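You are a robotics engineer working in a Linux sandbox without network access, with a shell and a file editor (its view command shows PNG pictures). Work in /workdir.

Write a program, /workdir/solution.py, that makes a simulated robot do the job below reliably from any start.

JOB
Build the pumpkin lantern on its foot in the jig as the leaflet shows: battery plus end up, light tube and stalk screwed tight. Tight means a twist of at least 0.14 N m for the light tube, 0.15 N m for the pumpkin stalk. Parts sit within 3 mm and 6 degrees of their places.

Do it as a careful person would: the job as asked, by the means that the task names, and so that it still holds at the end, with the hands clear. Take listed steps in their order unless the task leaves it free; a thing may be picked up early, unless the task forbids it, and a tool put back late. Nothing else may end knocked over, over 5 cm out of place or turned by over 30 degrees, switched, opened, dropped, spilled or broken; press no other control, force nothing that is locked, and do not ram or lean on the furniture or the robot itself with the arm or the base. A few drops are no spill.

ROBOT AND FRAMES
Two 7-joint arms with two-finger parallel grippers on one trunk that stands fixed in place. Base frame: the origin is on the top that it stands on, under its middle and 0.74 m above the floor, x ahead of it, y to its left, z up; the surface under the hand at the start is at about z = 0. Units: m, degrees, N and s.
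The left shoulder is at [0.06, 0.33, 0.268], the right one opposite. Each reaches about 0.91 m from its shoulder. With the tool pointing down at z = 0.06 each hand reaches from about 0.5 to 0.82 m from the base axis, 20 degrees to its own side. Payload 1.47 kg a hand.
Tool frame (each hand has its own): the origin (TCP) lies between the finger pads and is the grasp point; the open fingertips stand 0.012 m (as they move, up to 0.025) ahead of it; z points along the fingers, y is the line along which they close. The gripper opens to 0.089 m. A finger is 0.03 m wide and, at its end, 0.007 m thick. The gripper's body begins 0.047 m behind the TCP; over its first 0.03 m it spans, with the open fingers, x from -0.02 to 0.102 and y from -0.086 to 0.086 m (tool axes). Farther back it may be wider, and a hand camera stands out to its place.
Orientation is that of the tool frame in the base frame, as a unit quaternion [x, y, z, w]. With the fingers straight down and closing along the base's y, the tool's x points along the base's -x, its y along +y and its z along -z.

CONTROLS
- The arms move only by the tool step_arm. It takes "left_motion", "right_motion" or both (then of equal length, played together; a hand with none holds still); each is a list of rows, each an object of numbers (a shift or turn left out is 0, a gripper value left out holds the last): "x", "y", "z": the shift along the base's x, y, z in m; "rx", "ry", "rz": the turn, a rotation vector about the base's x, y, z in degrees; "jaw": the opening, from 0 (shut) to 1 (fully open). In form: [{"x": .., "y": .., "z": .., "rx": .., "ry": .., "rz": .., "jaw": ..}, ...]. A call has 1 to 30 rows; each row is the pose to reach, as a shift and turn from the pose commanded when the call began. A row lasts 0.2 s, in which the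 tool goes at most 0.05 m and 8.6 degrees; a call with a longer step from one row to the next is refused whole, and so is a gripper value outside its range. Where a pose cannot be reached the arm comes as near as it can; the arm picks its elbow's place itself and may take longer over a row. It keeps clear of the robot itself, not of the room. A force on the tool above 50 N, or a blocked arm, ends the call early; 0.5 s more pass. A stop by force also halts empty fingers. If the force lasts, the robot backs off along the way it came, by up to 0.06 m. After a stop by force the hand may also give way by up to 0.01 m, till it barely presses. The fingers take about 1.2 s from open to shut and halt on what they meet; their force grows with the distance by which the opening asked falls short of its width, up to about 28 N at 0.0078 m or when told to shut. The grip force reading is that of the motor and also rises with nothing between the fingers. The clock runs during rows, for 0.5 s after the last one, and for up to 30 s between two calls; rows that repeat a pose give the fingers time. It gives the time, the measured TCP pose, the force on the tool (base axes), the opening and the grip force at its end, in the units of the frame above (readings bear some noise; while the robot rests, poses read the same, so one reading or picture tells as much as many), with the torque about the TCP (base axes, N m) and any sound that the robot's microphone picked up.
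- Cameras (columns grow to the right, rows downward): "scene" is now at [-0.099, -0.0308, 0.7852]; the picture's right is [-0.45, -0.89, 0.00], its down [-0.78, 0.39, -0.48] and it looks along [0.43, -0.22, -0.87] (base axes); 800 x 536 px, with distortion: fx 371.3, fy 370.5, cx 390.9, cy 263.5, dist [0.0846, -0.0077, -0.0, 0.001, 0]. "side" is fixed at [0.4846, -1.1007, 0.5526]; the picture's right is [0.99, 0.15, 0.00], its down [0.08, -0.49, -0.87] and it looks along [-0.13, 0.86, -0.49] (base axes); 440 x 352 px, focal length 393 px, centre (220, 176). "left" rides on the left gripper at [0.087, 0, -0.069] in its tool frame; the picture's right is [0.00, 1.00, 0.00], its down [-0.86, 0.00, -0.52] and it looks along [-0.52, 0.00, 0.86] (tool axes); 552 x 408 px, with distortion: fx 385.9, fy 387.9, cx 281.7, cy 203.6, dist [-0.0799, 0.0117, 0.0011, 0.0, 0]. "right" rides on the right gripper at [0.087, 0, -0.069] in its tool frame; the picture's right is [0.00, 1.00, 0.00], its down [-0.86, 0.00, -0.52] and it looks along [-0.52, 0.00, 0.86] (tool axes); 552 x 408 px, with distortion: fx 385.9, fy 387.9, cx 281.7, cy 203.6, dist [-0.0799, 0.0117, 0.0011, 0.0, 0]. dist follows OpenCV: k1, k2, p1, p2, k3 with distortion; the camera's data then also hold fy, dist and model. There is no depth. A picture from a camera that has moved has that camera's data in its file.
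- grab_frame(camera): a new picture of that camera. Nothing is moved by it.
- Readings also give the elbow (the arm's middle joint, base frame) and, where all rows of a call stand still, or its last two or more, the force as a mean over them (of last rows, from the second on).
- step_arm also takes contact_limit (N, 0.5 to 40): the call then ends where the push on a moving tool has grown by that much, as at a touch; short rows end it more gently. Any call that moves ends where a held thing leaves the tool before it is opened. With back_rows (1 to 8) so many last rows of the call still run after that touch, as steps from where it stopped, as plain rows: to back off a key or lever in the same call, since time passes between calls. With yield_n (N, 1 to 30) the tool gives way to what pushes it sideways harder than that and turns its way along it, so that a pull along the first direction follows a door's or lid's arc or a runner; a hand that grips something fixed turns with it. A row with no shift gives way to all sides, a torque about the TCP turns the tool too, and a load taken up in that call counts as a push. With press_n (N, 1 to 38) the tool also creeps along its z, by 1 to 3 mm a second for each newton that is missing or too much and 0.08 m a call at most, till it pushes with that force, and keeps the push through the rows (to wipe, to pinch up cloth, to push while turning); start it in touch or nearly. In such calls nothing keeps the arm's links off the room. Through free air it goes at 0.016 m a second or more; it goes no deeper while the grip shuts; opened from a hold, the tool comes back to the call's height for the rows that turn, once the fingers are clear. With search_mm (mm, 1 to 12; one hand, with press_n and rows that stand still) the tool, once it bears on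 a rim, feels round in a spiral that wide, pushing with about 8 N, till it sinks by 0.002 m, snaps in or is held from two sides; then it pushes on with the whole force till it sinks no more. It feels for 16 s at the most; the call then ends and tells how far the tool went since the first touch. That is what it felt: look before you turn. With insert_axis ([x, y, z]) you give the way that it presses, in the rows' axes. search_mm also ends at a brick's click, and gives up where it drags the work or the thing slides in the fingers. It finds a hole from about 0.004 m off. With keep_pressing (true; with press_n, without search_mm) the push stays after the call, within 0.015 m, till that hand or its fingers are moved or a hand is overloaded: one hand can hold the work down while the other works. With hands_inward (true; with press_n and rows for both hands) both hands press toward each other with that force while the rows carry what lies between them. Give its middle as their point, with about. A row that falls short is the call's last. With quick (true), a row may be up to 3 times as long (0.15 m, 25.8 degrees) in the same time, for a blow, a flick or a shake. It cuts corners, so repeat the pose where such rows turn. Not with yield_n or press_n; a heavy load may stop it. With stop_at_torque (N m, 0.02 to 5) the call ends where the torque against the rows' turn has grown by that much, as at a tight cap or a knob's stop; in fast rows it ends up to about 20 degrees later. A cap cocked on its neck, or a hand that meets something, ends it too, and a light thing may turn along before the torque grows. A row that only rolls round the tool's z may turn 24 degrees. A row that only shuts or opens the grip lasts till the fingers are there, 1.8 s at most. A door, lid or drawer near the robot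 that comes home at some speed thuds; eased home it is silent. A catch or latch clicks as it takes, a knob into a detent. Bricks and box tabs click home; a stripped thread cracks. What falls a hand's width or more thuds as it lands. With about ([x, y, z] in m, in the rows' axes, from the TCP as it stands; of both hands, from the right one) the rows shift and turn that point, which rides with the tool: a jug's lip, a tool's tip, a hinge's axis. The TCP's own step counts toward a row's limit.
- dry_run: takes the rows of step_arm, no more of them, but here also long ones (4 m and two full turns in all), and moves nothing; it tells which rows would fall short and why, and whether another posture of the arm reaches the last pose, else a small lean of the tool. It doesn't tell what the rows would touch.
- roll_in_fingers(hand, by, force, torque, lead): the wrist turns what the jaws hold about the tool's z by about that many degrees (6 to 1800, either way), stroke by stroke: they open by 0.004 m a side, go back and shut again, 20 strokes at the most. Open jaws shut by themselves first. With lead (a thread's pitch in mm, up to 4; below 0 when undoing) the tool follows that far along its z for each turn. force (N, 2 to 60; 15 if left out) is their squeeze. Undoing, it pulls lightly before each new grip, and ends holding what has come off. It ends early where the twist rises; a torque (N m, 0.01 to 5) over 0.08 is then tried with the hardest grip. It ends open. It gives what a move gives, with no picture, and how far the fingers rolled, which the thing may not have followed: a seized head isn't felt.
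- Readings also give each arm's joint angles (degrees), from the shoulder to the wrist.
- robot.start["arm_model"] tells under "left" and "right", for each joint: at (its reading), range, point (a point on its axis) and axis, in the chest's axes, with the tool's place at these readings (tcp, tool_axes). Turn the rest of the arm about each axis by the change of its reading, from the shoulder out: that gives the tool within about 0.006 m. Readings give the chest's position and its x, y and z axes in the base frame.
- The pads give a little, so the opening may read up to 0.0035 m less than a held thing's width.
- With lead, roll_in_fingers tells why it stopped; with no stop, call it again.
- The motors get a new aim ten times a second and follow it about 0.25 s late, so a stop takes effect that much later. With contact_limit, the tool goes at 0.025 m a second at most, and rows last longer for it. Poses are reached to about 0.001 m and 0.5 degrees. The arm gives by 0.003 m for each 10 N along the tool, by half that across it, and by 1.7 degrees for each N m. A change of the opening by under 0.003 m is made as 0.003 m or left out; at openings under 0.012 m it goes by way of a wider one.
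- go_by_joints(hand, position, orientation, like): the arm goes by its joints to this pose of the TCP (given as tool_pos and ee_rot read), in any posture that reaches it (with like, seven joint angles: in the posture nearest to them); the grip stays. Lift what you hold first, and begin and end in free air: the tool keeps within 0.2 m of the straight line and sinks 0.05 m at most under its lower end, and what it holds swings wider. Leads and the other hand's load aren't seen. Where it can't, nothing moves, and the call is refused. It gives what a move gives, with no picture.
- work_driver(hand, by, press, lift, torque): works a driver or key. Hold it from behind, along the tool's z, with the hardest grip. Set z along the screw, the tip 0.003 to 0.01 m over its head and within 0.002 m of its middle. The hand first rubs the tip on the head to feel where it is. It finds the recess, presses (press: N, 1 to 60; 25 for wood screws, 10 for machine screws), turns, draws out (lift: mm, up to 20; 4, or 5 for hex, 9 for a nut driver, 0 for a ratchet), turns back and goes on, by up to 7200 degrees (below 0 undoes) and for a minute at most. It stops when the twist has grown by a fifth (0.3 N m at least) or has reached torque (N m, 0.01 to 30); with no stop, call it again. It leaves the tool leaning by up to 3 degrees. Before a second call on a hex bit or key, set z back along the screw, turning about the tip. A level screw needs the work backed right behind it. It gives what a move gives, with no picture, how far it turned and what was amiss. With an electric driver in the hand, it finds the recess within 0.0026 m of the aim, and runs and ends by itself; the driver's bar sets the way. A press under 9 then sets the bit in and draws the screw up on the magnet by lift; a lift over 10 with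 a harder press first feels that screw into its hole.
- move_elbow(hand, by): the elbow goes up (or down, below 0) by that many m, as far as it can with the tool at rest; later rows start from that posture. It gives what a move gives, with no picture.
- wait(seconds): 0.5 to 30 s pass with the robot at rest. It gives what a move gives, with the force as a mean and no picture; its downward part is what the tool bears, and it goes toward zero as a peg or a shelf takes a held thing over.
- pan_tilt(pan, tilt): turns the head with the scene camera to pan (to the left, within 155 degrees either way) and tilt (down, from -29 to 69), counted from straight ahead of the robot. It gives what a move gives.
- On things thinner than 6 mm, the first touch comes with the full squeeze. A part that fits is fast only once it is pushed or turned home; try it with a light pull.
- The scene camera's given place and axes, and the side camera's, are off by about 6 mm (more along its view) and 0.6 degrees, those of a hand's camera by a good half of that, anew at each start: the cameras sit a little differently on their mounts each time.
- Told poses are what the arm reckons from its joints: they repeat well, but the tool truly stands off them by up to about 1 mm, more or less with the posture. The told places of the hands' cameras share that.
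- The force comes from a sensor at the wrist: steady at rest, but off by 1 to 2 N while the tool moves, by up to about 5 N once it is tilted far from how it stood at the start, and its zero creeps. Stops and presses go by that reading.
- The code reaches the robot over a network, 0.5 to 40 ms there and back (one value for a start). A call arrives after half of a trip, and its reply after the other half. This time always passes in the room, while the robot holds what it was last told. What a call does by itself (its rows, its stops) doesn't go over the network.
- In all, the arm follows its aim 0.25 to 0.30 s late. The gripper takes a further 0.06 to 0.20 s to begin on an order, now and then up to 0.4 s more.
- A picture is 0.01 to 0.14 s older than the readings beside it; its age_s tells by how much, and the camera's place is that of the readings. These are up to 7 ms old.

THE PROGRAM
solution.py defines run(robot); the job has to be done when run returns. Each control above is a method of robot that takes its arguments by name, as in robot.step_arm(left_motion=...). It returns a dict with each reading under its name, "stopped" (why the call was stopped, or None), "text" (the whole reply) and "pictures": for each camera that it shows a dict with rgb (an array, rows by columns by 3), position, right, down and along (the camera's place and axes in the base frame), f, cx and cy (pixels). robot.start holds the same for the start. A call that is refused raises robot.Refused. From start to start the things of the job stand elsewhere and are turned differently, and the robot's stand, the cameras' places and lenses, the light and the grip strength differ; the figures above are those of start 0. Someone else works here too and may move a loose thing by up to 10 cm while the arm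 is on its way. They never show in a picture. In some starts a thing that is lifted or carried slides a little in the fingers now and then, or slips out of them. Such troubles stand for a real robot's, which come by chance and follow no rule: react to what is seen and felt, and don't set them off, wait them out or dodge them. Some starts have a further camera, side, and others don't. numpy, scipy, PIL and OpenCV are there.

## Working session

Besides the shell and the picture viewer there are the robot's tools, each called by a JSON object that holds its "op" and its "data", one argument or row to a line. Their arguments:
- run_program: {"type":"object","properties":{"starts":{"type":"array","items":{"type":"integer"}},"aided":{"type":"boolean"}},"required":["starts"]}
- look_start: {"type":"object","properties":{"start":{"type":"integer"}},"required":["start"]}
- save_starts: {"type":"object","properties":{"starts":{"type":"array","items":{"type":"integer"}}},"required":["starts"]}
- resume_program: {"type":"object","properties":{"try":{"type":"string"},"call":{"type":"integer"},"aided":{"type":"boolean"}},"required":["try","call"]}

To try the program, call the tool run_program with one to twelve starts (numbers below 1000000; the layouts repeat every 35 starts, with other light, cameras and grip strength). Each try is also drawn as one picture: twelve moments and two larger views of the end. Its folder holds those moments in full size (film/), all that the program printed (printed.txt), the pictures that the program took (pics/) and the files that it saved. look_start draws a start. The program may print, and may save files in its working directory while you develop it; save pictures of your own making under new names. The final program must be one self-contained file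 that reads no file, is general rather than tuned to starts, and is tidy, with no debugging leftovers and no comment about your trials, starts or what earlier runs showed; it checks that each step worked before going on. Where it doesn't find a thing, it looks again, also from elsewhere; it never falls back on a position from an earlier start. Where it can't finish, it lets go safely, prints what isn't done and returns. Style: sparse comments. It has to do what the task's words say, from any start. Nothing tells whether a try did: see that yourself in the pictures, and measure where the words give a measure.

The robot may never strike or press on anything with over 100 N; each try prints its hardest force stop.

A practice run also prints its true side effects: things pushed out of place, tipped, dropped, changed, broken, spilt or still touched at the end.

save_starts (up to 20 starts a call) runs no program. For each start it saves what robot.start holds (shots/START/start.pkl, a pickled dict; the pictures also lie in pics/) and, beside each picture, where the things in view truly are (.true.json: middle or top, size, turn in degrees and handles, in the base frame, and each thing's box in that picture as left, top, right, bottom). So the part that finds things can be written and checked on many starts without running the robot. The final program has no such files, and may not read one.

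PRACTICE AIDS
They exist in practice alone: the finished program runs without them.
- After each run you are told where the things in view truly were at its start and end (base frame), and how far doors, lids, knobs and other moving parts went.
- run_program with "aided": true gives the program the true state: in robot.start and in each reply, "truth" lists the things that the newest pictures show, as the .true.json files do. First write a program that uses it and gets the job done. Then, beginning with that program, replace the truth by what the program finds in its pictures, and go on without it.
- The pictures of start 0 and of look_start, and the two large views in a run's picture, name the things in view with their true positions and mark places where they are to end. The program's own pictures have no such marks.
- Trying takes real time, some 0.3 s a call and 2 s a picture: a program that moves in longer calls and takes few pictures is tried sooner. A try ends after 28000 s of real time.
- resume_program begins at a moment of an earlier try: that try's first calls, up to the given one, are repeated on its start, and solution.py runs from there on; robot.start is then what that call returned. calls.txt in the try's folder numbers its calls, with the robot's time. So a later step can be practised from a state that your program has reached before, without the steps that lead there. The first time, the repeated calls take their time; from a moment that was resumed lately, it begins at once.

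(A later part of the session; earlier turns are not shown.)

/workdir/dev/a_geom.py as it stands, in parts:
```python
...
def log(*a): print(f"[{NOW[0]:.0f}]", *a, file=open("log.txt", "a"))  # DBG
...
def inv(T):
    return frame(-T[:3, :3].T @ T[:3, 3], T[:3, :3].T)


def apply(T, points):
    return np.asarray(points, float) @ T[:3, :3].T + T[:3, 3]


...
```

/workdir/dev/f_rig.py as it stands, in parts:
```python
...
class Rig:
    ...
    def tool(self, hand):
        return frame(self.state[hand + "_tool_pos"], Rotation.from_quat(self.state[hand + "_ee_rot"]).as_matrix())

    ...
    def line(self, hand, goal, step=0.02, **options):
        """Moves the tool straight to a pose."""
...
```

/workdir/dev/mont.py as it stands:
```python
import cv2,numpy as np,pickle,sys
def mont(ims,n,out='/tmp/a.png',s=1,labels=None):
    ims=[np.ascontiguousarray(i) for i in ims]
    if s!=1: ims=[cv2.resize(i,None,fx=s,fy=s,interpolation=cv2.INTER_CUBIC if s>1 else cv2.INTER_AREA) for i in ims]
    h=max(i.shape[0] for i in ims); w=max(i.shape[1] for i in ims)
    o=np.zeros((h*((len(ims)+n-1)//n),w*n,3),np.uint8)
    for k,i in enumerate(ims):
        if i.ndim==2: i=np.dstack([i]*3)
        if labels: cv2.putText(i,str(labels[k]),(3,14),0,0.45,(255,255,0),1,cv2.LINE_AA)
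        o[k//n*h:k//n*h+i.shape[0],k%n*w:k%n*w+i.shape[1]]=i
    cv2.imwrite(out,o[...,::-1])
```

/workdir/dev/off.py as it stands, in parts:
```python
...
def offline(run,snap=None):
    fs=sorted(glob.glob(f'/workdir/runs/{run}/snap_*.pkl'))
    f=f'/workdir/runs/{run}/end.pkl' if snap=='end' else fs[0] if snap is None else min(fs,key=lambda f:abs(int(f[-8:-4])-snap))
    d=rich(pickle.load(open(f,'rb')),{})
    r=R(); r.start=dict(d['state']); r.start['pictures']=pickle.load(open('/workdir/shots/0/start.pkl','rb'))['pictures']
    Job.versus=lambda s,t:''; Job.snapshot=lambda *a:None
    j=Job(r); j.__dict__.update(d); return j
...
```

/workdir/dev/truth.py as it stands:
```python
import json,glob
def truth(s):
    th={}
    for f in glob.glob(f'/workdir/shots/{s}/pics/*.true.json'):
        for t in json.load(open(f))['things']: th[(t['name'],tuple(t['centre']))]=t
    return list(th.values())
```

View /workdir/runs/069_start3029/film.png

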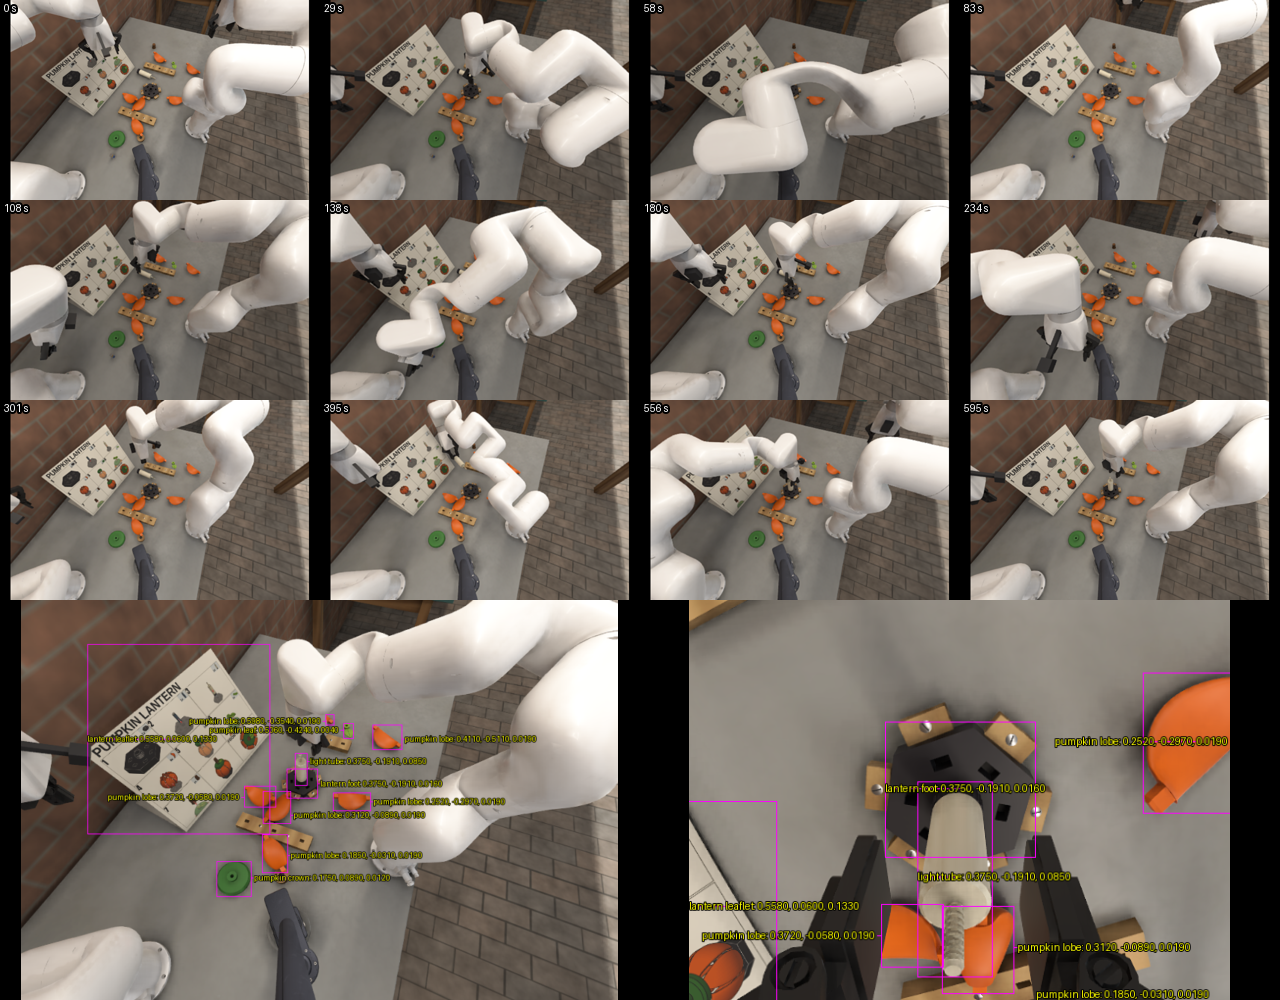

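```bash
cd /workdir/dev; sed -n 1,96p f_rig.py; sed -n 127,163p f_rig.py
```

```text
from e_parts import *
#<<<


# ---------------------------------------------------------------- the robot

class Trouble(Exception):
    """A step did not work."""


class Rig:
    """Moves the arms clear of the room and takes pictures."""

    def __init__(self, robot):
        self.robot, self.state = robot, dict(robot.start)
        chest = np.array(self.state["chest position"])
        self.arms = {h: Arm(self.state["arm_model"][h], chest) for h in HANDS}
        self.camera = {h: inv(self.tool(h)) @ Picture(self.state["pictures"][h]).told for h in HANDS}
        self.mount = {h: np.eye(4) for h in HANDS}
        self.tones = {}
        self.solids = {"mast": mast_points()}
        self.walls = [(EX, -0.3)]
        self.things, self.held, self.lost = [], {h: None for h in HANDS}, None
        self.floor, self.failures = 0.15, 0
        self.rng = np.random.default_rng(0)

    def call(self, name, **arguments):
        reply = getattr(self.robot, name)(**arguments)
        self.state.update(reply)
        NOW[0] = self.state["t"]  # DBG
        self.trace(name, arguments, reply)  # DBG
        if reply["stopped"] and "contact_limit" not in arguments: log("stopped", name, reply["stopped"])  # DBG
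        if "sound" in reply["text"]: log("sound", [l for l in reply["text"].split("\n") if "sound" in l])  # DBG
        for hand, thing in self.held.items():
            if thing and self.width(hand) < thing.grasp.width / 2:
                self.held[hand], self.lost = None, (thing.kind, apply(self.tool(hand), thing.centre()))
                raise Trouble(f"the {thing.kind.name} slipped out of the {hand} hand")
        return reply

    def attempt(self, step, *arguments):
        """Runs one step and tells whether it worked."""
        try:
            step(*arguments)
            return True
        except Exception as why:
            print(f"{step.__name__}: {why}")
            self.snapshot(step, why)  # DBG
            return False

    def tool(self, hand):
        return frame(self.state[hand + "_tool_pos"], Rotation.from_quat(self.state[hand + "_ee_rot"]).as_matrix())

    def joints(self, hand):
        return np.radians(self.state[hand + "_joint angles"])

    def width(self, hand):
        return self.state[hand + "_grip_width"]

    def force(self, hand):
        return np.array(self.state[hand + "_ft_force"])

    def balls(self, q, hand):
        arm = self.arms[hand]
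        return np.column_stack([arm.spheres(arm.links(q[None]))[0], arm.radii])

    def develop(self, data, camera):
        pic = Picture(data)
        if camera in HANDS:
            pic.hand, pic.tool, pic.pose = camera, pic.told @ inv(self.camera[camera]), pic.told @ self.mount[camera]
        globe = unit(box_points([-1, -1, -1], [1, 1, 1], 0.7))
        for hand in HANDS:
            boxes = hand_boxes(self.width(hand))
            block_boxes(pic, self.tool(hand), boxes[:6] if hand == camera else boxes)
            for *centre, radius in self.balls(self.joints(hand), hand):
                block(pic, centre + 1.1 * radius * globe)
        mast = self.solids["mast"]
        for lo, hi in ((0, 0.08), (0.08, 0.116), (0.116, 0.3), (0.25, 0.6)):
            block(pic, mast[(mast[:, 2] > lo) & (mast[:, 2] < hi)])
        tone = table_tone(pic)
        tones = self.tones.setdefault(camera, [])
        if tone is not None:
            tones.append(tone)
        usual = np.median(tones, 0) if tones else np.full(3, 125.0)
        pic.tone = usual / usual[1] * (usual if tone is None else tone)[1]
        return pic

    def picture(self, camera):
        for _ in range(3 * (camera in HANDS)):
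            before = self.tool(camera)
            self.call("wait", seconds=0.5)
            if gap(before, self.tool(camera))[0] < 0.0025:
                break
        reply = self.robot.grab_frame(camera=camera)
        self.truth = reply.get("truth")  # DBG
        return self.develop(reply["pictures"][camera], camera)

    def travel(self, hand, goal, q, space=None):
        """Goes by a planned way to this pose and posture; False if there is none."""
        space = space or self.space(hand)
        for attempt in range(3):
            path = space.route(self.joints(hand), q, self.rng, plain=not attempt)
            if path is None:
                return False
            if self.follow(hand, path, goal):
                return True
        return False

    def follow(self, hand, path, goal):
        """Goes through these postures, halving each stretch that bends too much or is refused; False if one is missed."""
        while path:
            here = self.joints(hand)
            tools = self.arms[hand].tool(np.linspace(here, path[0], 11))
            points, T = tools[:, :3, 3], tools[-1] if len(path) > 1 else goal
            if (np.linalg.norm(points - np.linspace(points[0], points[-1], 11), axis=1).max() > 0.12
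                    or min(points[0, 2], points[-1, 2]) - points[:, 2].min() > 0.03):
                path.insert(0, (here + path[0]) / 2)
                continue
            try:
                reply = self.call("go_by_joints", hand=hand, position=T[:3, 3].tolist(), like=np.degrees(path[0]).tolist(),
                                  orientation=Rotation.from_matrix(T[:3, :3]).as_quat().tolist())
            except self.robot.Refused:
                log("refused", hand, np.degrees(here).round(), np.degrees(path[0]).round())  # DBG
                if np.abs(path[0] - here).max() < 0.25:
                    return False
                path.insert(0, (here + path[0]) / 2)
                continue
            if np.abs(self.joints(hand) - path[0]).max() > 0.5: log("posture", np.degrees(self.joints(hand)).round(), np.degrees(path[0]).round())  # DBG
            if reply["stopped"]:
                raise Trouble(f"the {hand} arm stopped on its way: {reply['stopped']}")
            if np.abs(self.joints(hand) - path.pop(0)).max() > 0.45:
                return False
        return True
```

```bash
cd /workdir/dev; grep -n "class Space" -A150 b_arm.py
```

```text
172:class Space:
173-    """What one arm has to keep clear of. Slack is the room left beyond the margins, in m."""
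174-
175-    def __init__(self, arm, points, balls, walls, width, load=None, margin=0.02, floor=0.08):
176-        self.arm, self.points, self.balls, self.walls = arm, points, balls, walls
177-        self.tree = cKDTree(points)
178-        self.boxes, self.load, self.margin, self.floor = hand_boxes(width), load, margin, floor
179-        self.corners = box_corners(self.boxes).reshape(-1, 3)
180-        if load is not None:
181-            self.corners = np.vstack([self.corners, load])
182-
183-    def near_hand(self, tools, points, radii):
184-        """Distance from the gripper to the nearest of these spheres, up to about 0.03 m."""
185-        if len(tools) > 100:
186-            return np.concatenate([self.near_hand(half, points, radii) for half in np.array_split(tools, 2)])
187-        middle = tools[:, :3, 3] - 0.075 * tools[:, :3, 2]
188-        square = (points ** 2).sum(1) - 2 * middle @ points.T + (middle ** 2).sum(1)[:, None]
189-        i, j = np.nonzero(square < (0.16 + radii) ** 2)
190-        local = np.einsum("nk,nkj->nj", points[j] - tools[i, :3, 3], tools[i, :3, :3])
191-        near = np.all(abs(local - [0.023, 0, -0.082]) < [0.111, 0.117, 0.138] + radii[j, None], axis=1)
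192-        out = np.full(len(tools), 0.03)
193-        np.minimum.at(out, i[near], box_distance(local[near], self.boxes) - radii[j[near]])
194-        return out
195-
196-    def hand_slack(self, tools):
197-        tools = np.asarray(tools)
198-        corners = self.corners @ tools[:, :3, :3].transpose(0, 2, 1) + tools[:, None, :3, 3]
199-        slack = [self.near_hand(tools, self.points, np.zeros(len(self.points))) - self.margin,
200-                 self.near_hand(tools, self.balls[:, :3], self.balls[:, 3]) - 0.015,
201-                 corners[..., 2].min(1) - self.floor]
202-        slack += [(corners @ normal).min(1) - offset for normal, offset in self.walls]
203-        if self.load is not None:
204-            load = corners[:, -len(self.load):]
205-            slack.append(self.tree.query(load, distance_upper_bound=0.05)[0].min(1) - self.margin)
206-            slack.append((np.linalg.norm(load[:, :, None] - self.balls[:, :3], axis=3) - self.balls[:, 3]).min((1, 2)) - 0.01)
207-        return np.min(slack, axis=0)
208-
209-    def slack(self, q):
210-        arm = self.arm
211-        links = arm.links(np.atleast_2d(q))
212-        tools, centres = links[:, 7] @ arm.rest, arm.spheres(links)
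213-        moving, radii = centres[:, arm.link >= 2], arm.radii[arm.link >= 2]
214-        slack = [self.hand_slack(tools), (moving[..., 2] - radii).min(1) - 0.04,
215-                 (self.tree.query(moving, distance_upper_bound=0.12)[0] - radii).min(1) - 0.018,
216-                 (np.linalg.norm(moving[:, :, None] - self.balls[:, :3], axis=3)
217-                  - radii[:, None] - self.balls[:, 3]).min((1, 2)) - 0.02]
218-        slack += [(moving @ normal - radii).min(1) - offset for normal, offset in self.walls]
219-        low, high = arm.link <= 2, arm.link >= 5
220-        slack.append((np.linalg.norm(centres[:, high, None] - centres[:, None, low], axis=3)
221-                      - arm.radii[high, None] - arm.radii[low]).min((1, 2)) - 0.008)
222-        own = arm.link <= 4
223-        local = (centres[:, own] - tools[:, None, :3, 3]) @ tools[:, :3, :3]
224-        reach = box_distance(local.reshape(-1, 3), self.boxes).reshape(len(tools), -1)
225-        if self.load is not None:
226-            reach = np.minimum(reach, np.linalg.norm(local[:, :, None] - self.load, axis=3).min(2))
227-        slack.append((reach - arm.radii[own]).min(1) - 0.012)
228-        return np.min(slack, axis=0)
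229-
230-    def route(self, start, goal, rng, plain=True):
231-        """Joint waypoints from start to goal, or None. Plain ways, straight or over the top, are tried first."""
232-        ends = self.slack(np.array([start, goal]))
233-        if ends[1] < -0.012:
234-            return None
235-
236-        def free_part(a, b):
237-            q = np.linspace(a, b, int(np.abs(b - a).max() / 0.035) + 2)
238-            near = [np.abs(q - end).max(1) < 0.35 for end in (start, goal)]
239-            allowed = np.minimum(near[0] * min(ends[0], 0), near[1] * min(ends[1], 0)) - 0.003
240-            bad = np.flatnonzero(self.slack(q) < allowed)
241-            return (True, b) if not len(bad) else (False, q[max(bad[0] - 2, 0)])
242-
243-        def shortened(path):
244-            out, i = [], 0
245-            while i < len(path) - 1:
246-                i = next((j for j in range(len(path) - 1, i, -1) if free_part(path[i], path[j])[0]), None)
247-                if i is None:
248-                    return None
249-                out.append(path[i])
250-            return out
251-
252-        for lift in (0, 0.06, 0.12, 0.2) if plain else ():
253-            q = np.linspace(start, goal, 3)
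254-            tools = self.arm.tool(q)
255-            tools[:, 2, 3] = np.maximum(tools[:, 2, 3], tools[::2, 2, 3].min()) + lift
256-            path = shortened([start, *self.arm.solve(tools, q)[0], goal])
257-            if path:
258-                return path
259-        trees = [[[start]], [[goal]]]
260-        for k in range(300):
261-            this, that = trees[k % 2], trees[1 - k % 2]
262-            aim = start + rng.uniform(-0.1, 1.1) * (goal - start) + rng.normal(size=7) * (0.3 + k / 300)
263-            aim[1] -= 0.25
264-            aim = np.clip(aim, self.arm.low, self.arm.high)
265-            way = min(this, key=lambda w: np.linalg.norm(w[-1] - aim))
266-            node = free_part(way[-1], aim)[1]
267-            if np.abs(node - way[-1]).max() < 0.05:
268-                continue
269-            this.append(way + [node])
270-            back = min(that, key=lambda w: np.linalg.norm(w[-1] - node))
271-            joined, last = free_part(back[-1], node)
272-            that.append(back + [last])
273-            if joined:
274-                path = (this[-1] + back[::-1])[::1 - 2 * (k % 2)]
275-                return shortened(path) or path[1:]
276-        return None
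```

```bash
cd /workdir/dev; wc -l world.py stress.py; cat world.py stress.py | head -150; ls ../runs | wc -l; ls ../runs | sed 's/_.*//' | sort -u | tail -30 | paste -s; grep -l "slipped" ../runs/*/printed.txt | wc -l
```

```text
  46 world.py
  46 stress.py
  92 total
import sys; sys.path.insert(0,'/workdir/dev')
from off import *
from truth import truth
import time
NAME={'battery':BATTERY,'pumpkin lobe':LOBE,'light tube':TUBE,'pumpkin crown':CROWN,'pumpkin leaf':LEAF,'pumpkin stalk':STALK}
if not os.path.exists('/workdir/dev/wood.npy'):
    j=offline('020_start5',788); W=apply(inv(j.foot['left']),j.solids['wood']); np.save('/workdir/dev/wood.npy',W[np.linalg.norm(W,axis=1)<0.36])
WOOD=np.load('/workdir/dev/wood.npy')
def mid(t):
    V=t.kind.shape.vertices; return apply(t.pose,(V.min(0)+V.max(0))/2)
class Sim(Job):
    """Planning only: moves are made by setting the state."""
    def put(self,hand,q):
        T=self.arms[hand].tool(q)[0]; self.state[hand+'_joint angles']=np.degrees(q); self.state[hand+'_tool_pos']=T[:3,3]; self.state[hand+'_ee_rot']=Rotation.from_matrix(T[:3,:3]).as_quat()
    def follow(self,hand,path,goal): self.put(hand,path[-1]); return True
    def snapshot(self,*a): pass
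def world(s):
    r=R(); r.start=pickle.load(open(f'/workdir/shots/{s}/start.pkl','rb')); j=Sim(r)
    for t in truth(s):
        c,yaw,tilt=np.array(t['centre']),t['yaw'],t['tilt']
        if 'leaflet' in t['name']: j.set_leaflet((c[0],c[1],yaw))
        elif 'foot' in t['name']:
            foot=flat(c[0],c[1],yaw); j.foot={h:foot for h in HANDS}; j.solids['wood']=apply(foot,WOOD)
            j.solids["foot"] = apply(foot, np.vstack([lathe([(20, r) for r in range(5, 66, 6)], 60).reshape(-1, 3), lathe([(10, 63), (32, 11)], 60).reshape(-1, 3)]))
        else:
            k=NAME[t['name']]
            Rm=turn(EZ,yaw)@turn(EY,min(tilt,180-tilt)) if k is LOBE else turn(EZ,yaw-90)@turn(EY,90) if tilt==90 else turn(EZ,yaw)
            u=Thing(k,frame(R=Rm),0.9); u.pose=shifted(u.pose,c-mid(u)); u.shown=1; j.things.append(u)
    j.floor=0.075; j.set_leaflet((*j.leaflet[:2,3],bearing(j.leaflet[:3,0])))
    for h in HANDS: j.make_room(h,foot[:3,3])
    return j
def seat(j,t):
    foot=j.foot['left']@flat(0,0,0,SITS[t.kind])
    t.pose=foot if t.kind is not LOBE else foot@flat(0,0,60*len(j.placed(LOBE)))@frame(SLOT_RADIUS*EX); t.placed=True
def top(j,c,span=0.25,size=450,extra=()):
    im=np.full((size,size,3),255,np.uint8)
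    def dots(P,col):
        for p in P: cv2.circle(im,(int(size/2-(p[1]-c[1])/span*size/2),int(size/2-(p[0]-c[0])/span*size/2)),0,col)
    for n,P in j.solids.items(): dots(P[P[:,2]<0.3],(150,150,150))
    for h in HANDS: cv2.circle(im,(int(size/2-(j.arms[h].shoulder[1]-c[1])/span*size/2),int(size/2-(j.arms[h].shoulder[0]-c[0])/span*size/2)),int(0.066/span*size/2),(0,0,0))
    for t in j.things: dots(apply(t.pose,t.kind.points),{LOBE:(255,120,0),TUBE:(0,0,255)}.get(t.kind,(0,160,0)))
    for P in extra: dots(P,(255,0,255))
    return im
import inspect as _i, textwrap as _t, b_arm as _b
_src=_t.dedent(_i.getsource(Space.slack)).replace('return np.min(slack, axis=0)','return np.array(slack).T').replace('def slack','def why')
exec(_src,_b.__dict__); Space.why=_b.why
class Stress(Job):
    drops = None
    def mode(self, hand):
        kind = self.held[hand].kind
        if self.drops is None:
            self.luck = np.random.default_rng(int(abs(self.foot['left'][0, 3]) * 1e7) % 99991)
            self.drops = {k: [str(m) for m in self.luck.choice(['lift', 'carry', 'hover', 'rim'], 1 + (k is LOBE), p=[0.3, 0.3, 0.25, 0.15])] for k in KINDS}
            self.after = int(self.luck.integers(5))
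        if kind is LOBE and len(self.placed(LOBE)) < self.after: return None
        return self.drops[kind][0] if self.drops[kind] else None
    def drop(self, hand, v=np.zeros(3)):
        thing = self.held[hand]; w = thing.grasp.width
        log('DROP', self.drops[thing.kind].pop(0), thing.kind.name, self.tool(hand)[:3, 3], v)
        self.robot.step_arm(**{hand + '_motion': [dict(x=float(v[0] * n), y=float(v[1] * n), z=float(v[2] * n), jaw=min(1, (w + 0.008) / OPEN)) for n in (1, 2, 3)]})
        reply = self.robot.step_arm(**{hand + '_motion': [dict(z=z) for z in (0.02, 0.04, 0.06)]})
        self.state.update(reply)
        self.jaw(hand, 0)
    def withdraw(self, hand, skip=(), back=True):
        if self.held[hand] and not back and self.mode(hand) == 'lift':
            self.line(hand, shifted(self.tool(hand), self.luck.uniform(0.005, 0.05) * EZ), 0.015); self.drop(hand, 0.01 * EZ)
        return Job.withdraw(self, hand, skip, back)
    def insert(self, hand, place):
        if self.mode(hand) == 'rim': self.drop(hand, np.r_[self.luck.normal(size=2) * 0.0005, 0])
        return Job.insert(self, hand, place)
    def hover(self, hand):
        if self.mode(hand) == 'hover':
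            Job.hover(self, hand); self.drop(hand, np.r_[self.luck.normal(size=2) * 0.002, 0])
        if self.mode(hand) != 'carry':
            return Job.hover(self, hand)
        self.make_room(hand, self.foot[hand][:3, 3])
        q0 = self.joints(hand); follow = self.follow
        def cut(h, path, goal):
            if h != hand: return follow(h, path, goal)
            del self.follow
            s = self.luck.uniform(0.05, 1.0) * len(path); k = min(int(s), len(path) - 1)
            a = q0 if k == 0 else path[k - 1]; q = a + (s - k) * (path[k] - a)
            T = self.arms[hand].tool(q)[0]; v = unit((self.arms[hand].tool(q + 0.02 * (path[k] - a))[0] - T)[:3, 3] * [1, 1, 0]) * self.luck.uniform(0, 0.025)
            follow(h, path[:k] + [q], T)
            self.drop(hand, v * (self.space(hand).hand_slack([shifted(T, n * v) for n in (1, 2, 3)]).min() > 0))
            return True
        self.follow = cut
        try: return Job.hover(self, hand)
        finally: self.__dict__.pop('follow', None)
def run(robot):
    t0 = time.time(); job = Stress(robot); job.build()
    log('cpu', time.process_time(), 'wall', t0 % 1e4, time.time() - t0, 'MB', resource.getrusage(0).ru_maxrss // 1024); snapshot(job, run, None)
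194
036	037	038	039	040	041	042	043	044	045	046	047	048	049	050	051	052	057	058	059	060	061	062	063	064	065	066	067	068	069
51
```

```bash
cd /workdir/dev; ls ../runs/*/moves.txt | sed 's/.*runs.//; s/.moves.txt//' | paste -s | fold -w 200; cat off.py | head -40; grep -n "BOARD" *.py | head -5; sed -n '/^def leaflet_points/,/^$/p' *.py | head -20
```

```text
022_start0	030_start6	031_start6	032_start11	032_start12	032_start16	032_start20	032_start3	032_start4	032_start7	032_start8	033_start12	033_star
t13	033_start14	033_start26	033_start33	033_start34	033_start7	033_start9	034_start13	035_start13	036_start34	037_start15	037_start17	037_start18	
037_start19	037_start21	037_start22	037_start23	037_start33	038_start15	038_start17	038_start18	038_start19	038_start21	038_start22	038_start23	038_star
t33	039_start17	039_start25	039_start27	039_start28	039_start29	039_start30	039_start31	039_start32	040_start29	041_start29	042_start29	043_start29	
044_start13	044_start15	044_start18	044_start19	044_start21	044_start22	044_start23	044_start33	045_start29	046_start35	046_start36	046_start37	046_star
t40	046_start41	046_start42	046_start43	046_start45	047_start45	048_start46	048_start47	048_start49	048_start51	048_start55	048_start59	048_start69	
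048_start80	049_start38	049_start39	049_start44	049_start48	049_start52	049_start60	049_start61	049_start86	050_start50	050_start53	050_start54	050_star
t56	050_start57	050_start58	050_start62	050_start63	051_start54	052_start106	052_start115	052_start72	052_start75	052_start76	052_start77	052_start78	
052_start90	057_start1006	057_start1015	057_start1016	057_start106	057_start431	057_start47	057_start49	057_start719	059_start719	060_start719	061_start719	066_star
t3029	067_start3029	068_start3029	069_start3029
import sys; sys.path.insert(0,'/workdir/dev')
import os; os.chdir('/tmp')
import pickle,glob,re
from i_job import *
import a_geom
from mont import mont
OBJ={('k',k.name):k for k in KINDS}; OBJ.update({('g',k.name,i):g for k in KINDS for i,g in enumerate(GRASPS[k])})
def rich(o,seen):
    if isinstance(o,tuple):
        if o[0]=='OBJ': return OBJ.get(o[1])
        if o[0]=='tuple': return tuple(rich(v,seen) for v in o[1])
        if o[1] not in seen:
            c={'Thing':Thing,'Picture':Picture}[o[0]]; x=seen[o[1]]=c.__new__(c); x.__dict__.update(rich(o[2],seen))
            if c is Picture: x.cache={}; x.__dict__.setdefault('parts',{}); x.__dict__.setdefault('fixed',x.hidden)
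            else: x.__dict__.setdefault('pushed',[]); x.__dict__.setdefault('berth',0.003)
        return seen[o[1]]
    if isinstance(o,dict): return {k:rich(v,seen) for k,v in o.items()}
    if isinstance(o,list): return [rich(v,seen) for v in o]
    return o
class R: Refused=KeyError
def offline(run,snap=None):
    fs=sorted(glob.glob(f'/workdir/runs/{run}/snap_*.pkl'))
    f=f'/workdir/runs/{run}/end.pkl' if snap=='end' else fs[0] if snap is None else min(fs,key=lambda f:abs(int(f[-8:-4])-snap))
    d=rich(pickle.load(open(f,'rb')),{})
    r=R(); r.start=dict(d['state']); r.start['pictures']=pickle.load(open('/workdir/shots/0/start.pkl','rb'))['pictures']
    Job.versus=lambda s,t:''; Job.snapshot=lambda *a:None
    j=Job(r); j.__dict__.update(d); return j
def draw(kind,pic,T,size=330):
    pts,n=kind.outline(pic,T); px=pic.project(apply(T,pts)) if len(pts) else pic.size[None]/2
    w=int(min(np.ptp(px,axis=0).max()/2+22,260)); c=(px.min(0)/2+px.max(0)/2).astype(int)-w; s=size/(2*w)
    im=(255*(pic.rgb/255.)**0.7).astype(np.uint8); cv2.drawContours(im,cv2.findContours(pic.hidden,cv2.RETR_LIST,cv2.CHAIN_APPROX_NONE)[0],-1,(160,0,160))
    im=cv2.warpAffine(im,np.array([[s,0,(0.5-c[0])*s-.5],[0,s,(0.5-c[1])*s-.5]]),(size,size),flags=cv2.INTER_CUBIC)
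    for q in (px-c+.5)*s-.5: cv2.circle(im,tuple(np.round(q).astype(int)),0,(0,255,255))
    return im
def fits(j,n=4):
    ims=[];lab=[]
    for tag,t,kind,pics,T,*_ in j.LOG[-n:]:
        for p in pics: ims.append(draw(kind,p,T)); lab.append(f'{tag} {t:.0f} {p.hand}')
    mont(ims,4,labels=lab)
def runpic(j,run,n,width=0.0):
d_see.py:86:BOARD = np.array([[-0.21, -0.096, 0.002], [0.21, -0.096, 0.002], [0.21, 0.056, 0.264], [-0.21, 0.056, 0.264]])
d_see.py:107:    front = np.linspace(BOARD[0], BOARD[1], 32) + share * (BOARD[3] - BOARD[0])
d_see.py:108:    back = np.linspace(BOARD[3], BOARD[2], 16) + share[::2] * [0, 0.04, -0.264]
d_see.py:122:    rim, along = along_edges(BOARD, 12)
d_see.py:123:    inward = np.cross(unit(np.cross(BOARD[1] - BOARD[0], BOARD[3] - BOARD[0])), along)
def leaflet_points():
    share = np.linspace(0, 1, 24)[:, None, None]
    front = np.linspace(BOARD[0], BOARD[1], 32) + share * (BOARD[3] - BOARD[0])
    back = np.linspace(BOARD[3], BOARD[2], 16) + share[::2] * [0, 0.04, -0.264]
    return np.vstack([front.reshape(-1, 3), back.reshape(-1, 3), box_points([-0.21, -0.096, 0], [0.21, 0.096, 0], 0.02)])
```

```bash
cd /workdir/dev; cat > t_expo.py <<'E'
from off import *
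import ast
carries=[]
for d in sorted(glob.glob('/workdir/runs/0[45]*')):
    run=d.split('/')[-1]
    if int(run[:3])<46 or not os.path.exists(d+'/end.pkl') or not os.path.exists(d+'/moves.txt'): continue
    try: j=offline(run,'end')
    except Exception as e: continue
    ev=[]
    for l in open(d+'/log.txt'):
        m=re.match(r'\[(\d+)\] (grip|down|TROUBLE|===|DROP) (\w+)',l)
        if m: ev.append((int(m[1]),m[2],m[3]))
    mv=[]
    for l in open(d+'/moves.txt'):
        p=l.split(); a=re.findall(r'\[[^\]]*\]',l)
        mv.append((float(p[0]),p[1],p[2],{'left':np.radians(ast.literal_eval(a[0])),'right':np.radians(ast.literal_eval(a[1]))}))
    for k,(t,e,h) in enumerate(ev[:-1]):
        if e!='grip': continue
        t1=ev[k+1][0]
        seg=[]
        for a,b in zip(mv,mv[1:]):
            if t<b[0]<t1 and b[1]=='go_by_joints' and b[2]==h:
                seg.append((a[3][h],b[3][h],b[0]-a[0]))
        if seg: carries.append((run,t,h,j,seg))
print(len(carries))
im=np.full((900,900,3),255,np.uint8)
out=[]
for run,t,h,j,seg in carries:
    P=np.vstack([j.arms[h].tool(np.linspace(a,b,20))[:,:3,3] for a,b,_ in seg]); L=apply(inv(j.leaflet),P)
    f=lambda p:(int(450+p[0]*550),int(200-p[1]*550))
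    for a,b in zip(L,L[1:]): cv2.line(im,f(a),f(b),(255,0,0) if a[2]>0.3 else (0,0,255) if a[2]<0.2 else (0,150,0),1)
    dl=np.linalg.norm(np.diff(P,axis=0),axis=1)
    out.append((dl.sum(),np.linalg.norm(P[0]-P[-1]),P[:,2].max(),(dl*(L[1:,1]>-0.16)).sum(),(dl*(L[1:,1]<-0.56)).sum(),max(np.linalg.norm(j.arms[h].tool(a)[0,:3,3]-j.arms[h].tool(b)[0,:3,3])/s for a,b,s in seg)))
cv2.rectangle(im,f((-0.21,-0.096)),f((0.21,0.096)),(0,0,0),2)
cv2.imwrite('/tmp/a.png',im[...,::-1]); out=np.array(out); print(out.mean(0)); print(np.percentile(out,[50,90,99],axis=0))
E
python3 t_expo.py
```

```text
930
[0.36 0.28 0.23 0.06 0.   0.11]
[[0.33 0.28 0.23 0.   0.   0.1 ]
 [0.57 0.43 0.33 0.16 0.   0.17]
 [1.25 0.58 0.37 0.59 0.12 0.22]]
```

View /tmp/a.png

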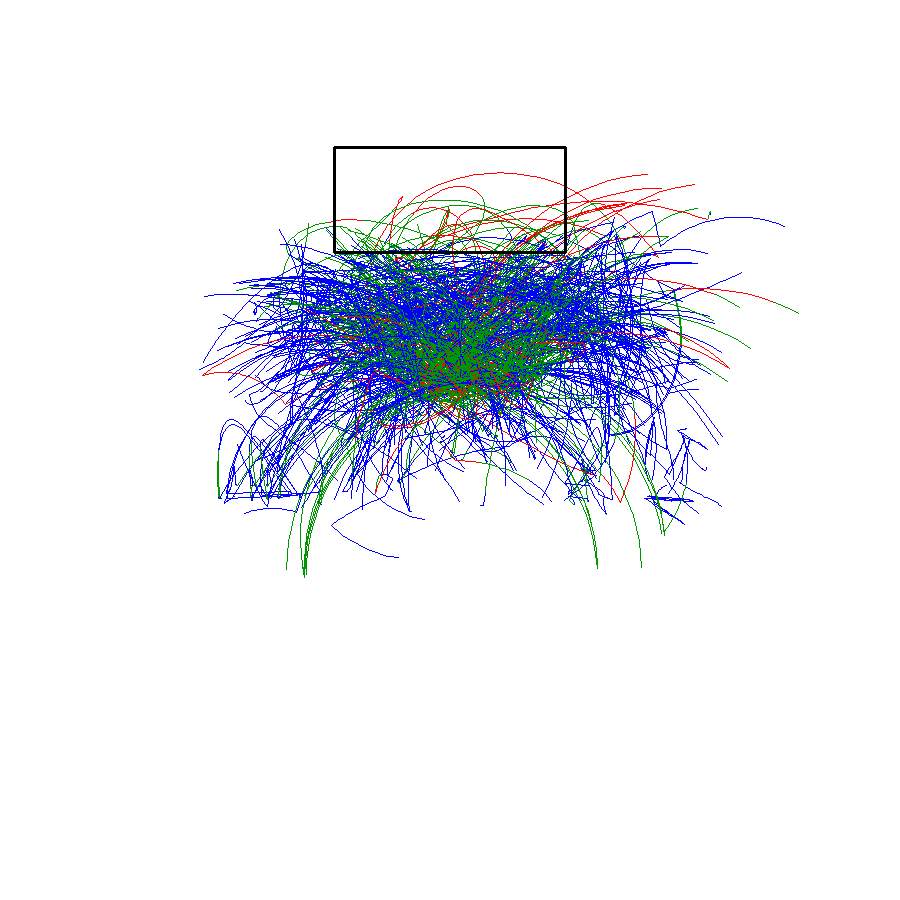

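```bash
cd /workdir/dev; python3 - <<'E'
s=open('t_expo.py').read()
s=s.replace("(grip|down|TROUBLE|===|DROP)","(grip|down|TROUBLE|===|DROP|pick|held|leaf)")
s=s.replace("        if e!='grip': continue\n        t1=ev[k+1][0]\n","        if e!='grip' or ev[k-1][1] not in ('pick','held'): continue\n        t1=ev[k+1][0]\n        if ev[k+1][1] not in ('held',): continue\n")
s=s.replace("    out.append(","    ex=dl@(1+40*np.maximum(np.hypot(L[1:,0]/1.5,L[1:,1]+0.32)-0.2,0)+10*np.maximum(L[1:,2]-0.22,0)); EXS.append((ex,run,t,h,len(seg),np.degrees(seg[0][0]).round(),np.degrees(seg[-1][1]).round()))\n    out.append(")
s=s.replace("out=[]","out=[];EXS=[]")
s+="EXS.sort(key=lambda e:-e[0]); e=np.array([e[0] for e in EXS]); print(e.mean(), np.percentile(e,[50,75,90,95,99]), e[:len(e)//20].sum()/e.sum())\nfor x in EXS[:14]: print(*x)\n"
open('t_expo.py','w').write(s)
E
python3 t_expo.py
```

```text
864
[0.36 0.29 0.23 0.06 0.   0.11]
[[0.33 0.28 0.22 0.   0.   0.11]
 [0.54 0.42 0.33 0.15 0.   0.17]
 [0.93 0.58 0.37 0.61 0.   0.22]]
0.5844674080252169 [0.46 0.62 0.98 1.36 3.53] 0.21524350474641948
6.259640432428643 049_start48 166 right 3 [-15.  22.  -3. 107.   0.  50. 101.] [  43.   19.    3.  117.   75.   30. -108.]
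6.113349643924727 046_start35 153 right 4 [  0.  21.  -2. 110.   1.  49. 148.] [  18.   57.    1.   85. -105.  -75.   40.]
5.644201139823564 048_start69 524 right 3 [ 44.  -4.  12. 142.  -1.  42.  57.] [  27.   44.    0.  101. -100.  -65.   39.]
5.145456574224478 052_start90 547 left 7 [  75.    8.    5.  116.    4.   63. -149.] [  3.  16.   0. 140. -82. -54.  -9.]
4.111521315319851 050_start57 396 right 5 [ 24.  -3.   6. 137.  16.  41. 108.] [ 24.  42.   0. 113. -77. -62.  27.]
4.09791639799336 048_start47 369 left 4 [ 45.   9.   3. 119.  -2.  63.  -7.] [ 14.  38.   0. 120. -85. -66.  23.]
4.049180927381817 046_start42 288 right 3 [-101.  -53.   31.  171.   36.   79.  111.] [ 19. -16.   0. 156.  68.  46.  57.]
4.041453710385054 049_start44 700 left 3 [ 72.  28.   2. 100.  -2.  52. -64.] [62. 25.  2. 86.  0. 69. 38.]
3.979103069856607 049_start52 138 right 5 [ 3. 54. -2. 55.  2. 71. 76.] [  22.   13.    0.  124.   57.   58. -126.]
3.2644884291878404 050_start62 685 left 4 [ 0. 27.  0. 94.  2. 70.  6.] [ 13.  39.   1. 120. -85. -66.  23.]
3.024353047432201 046_start36 646 left 5 [13. 38. -2. 80. -5. 56. 45.] [ 20.  16.   3. 158. -71. -52.   6.]
2.8101395072767095 059_start719 858 right 6 [128. -17.   2. 158.   3.  84.   1.] [-10.  17.  -1. 119. -28.  81. -28.]
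2.634529624923881 046_start35 638 left 6 [49. 43. -2. 74. -1. 64. 98.] [  9.  17.  -2. 161. -84. -64.   1.]
2.5847522027625867 052_start77 718 left 4 [ 88.   7.  -1. 132.  31.  36. -89.] [ 49. -32.   4. 150. -21.  60.  92.]
```

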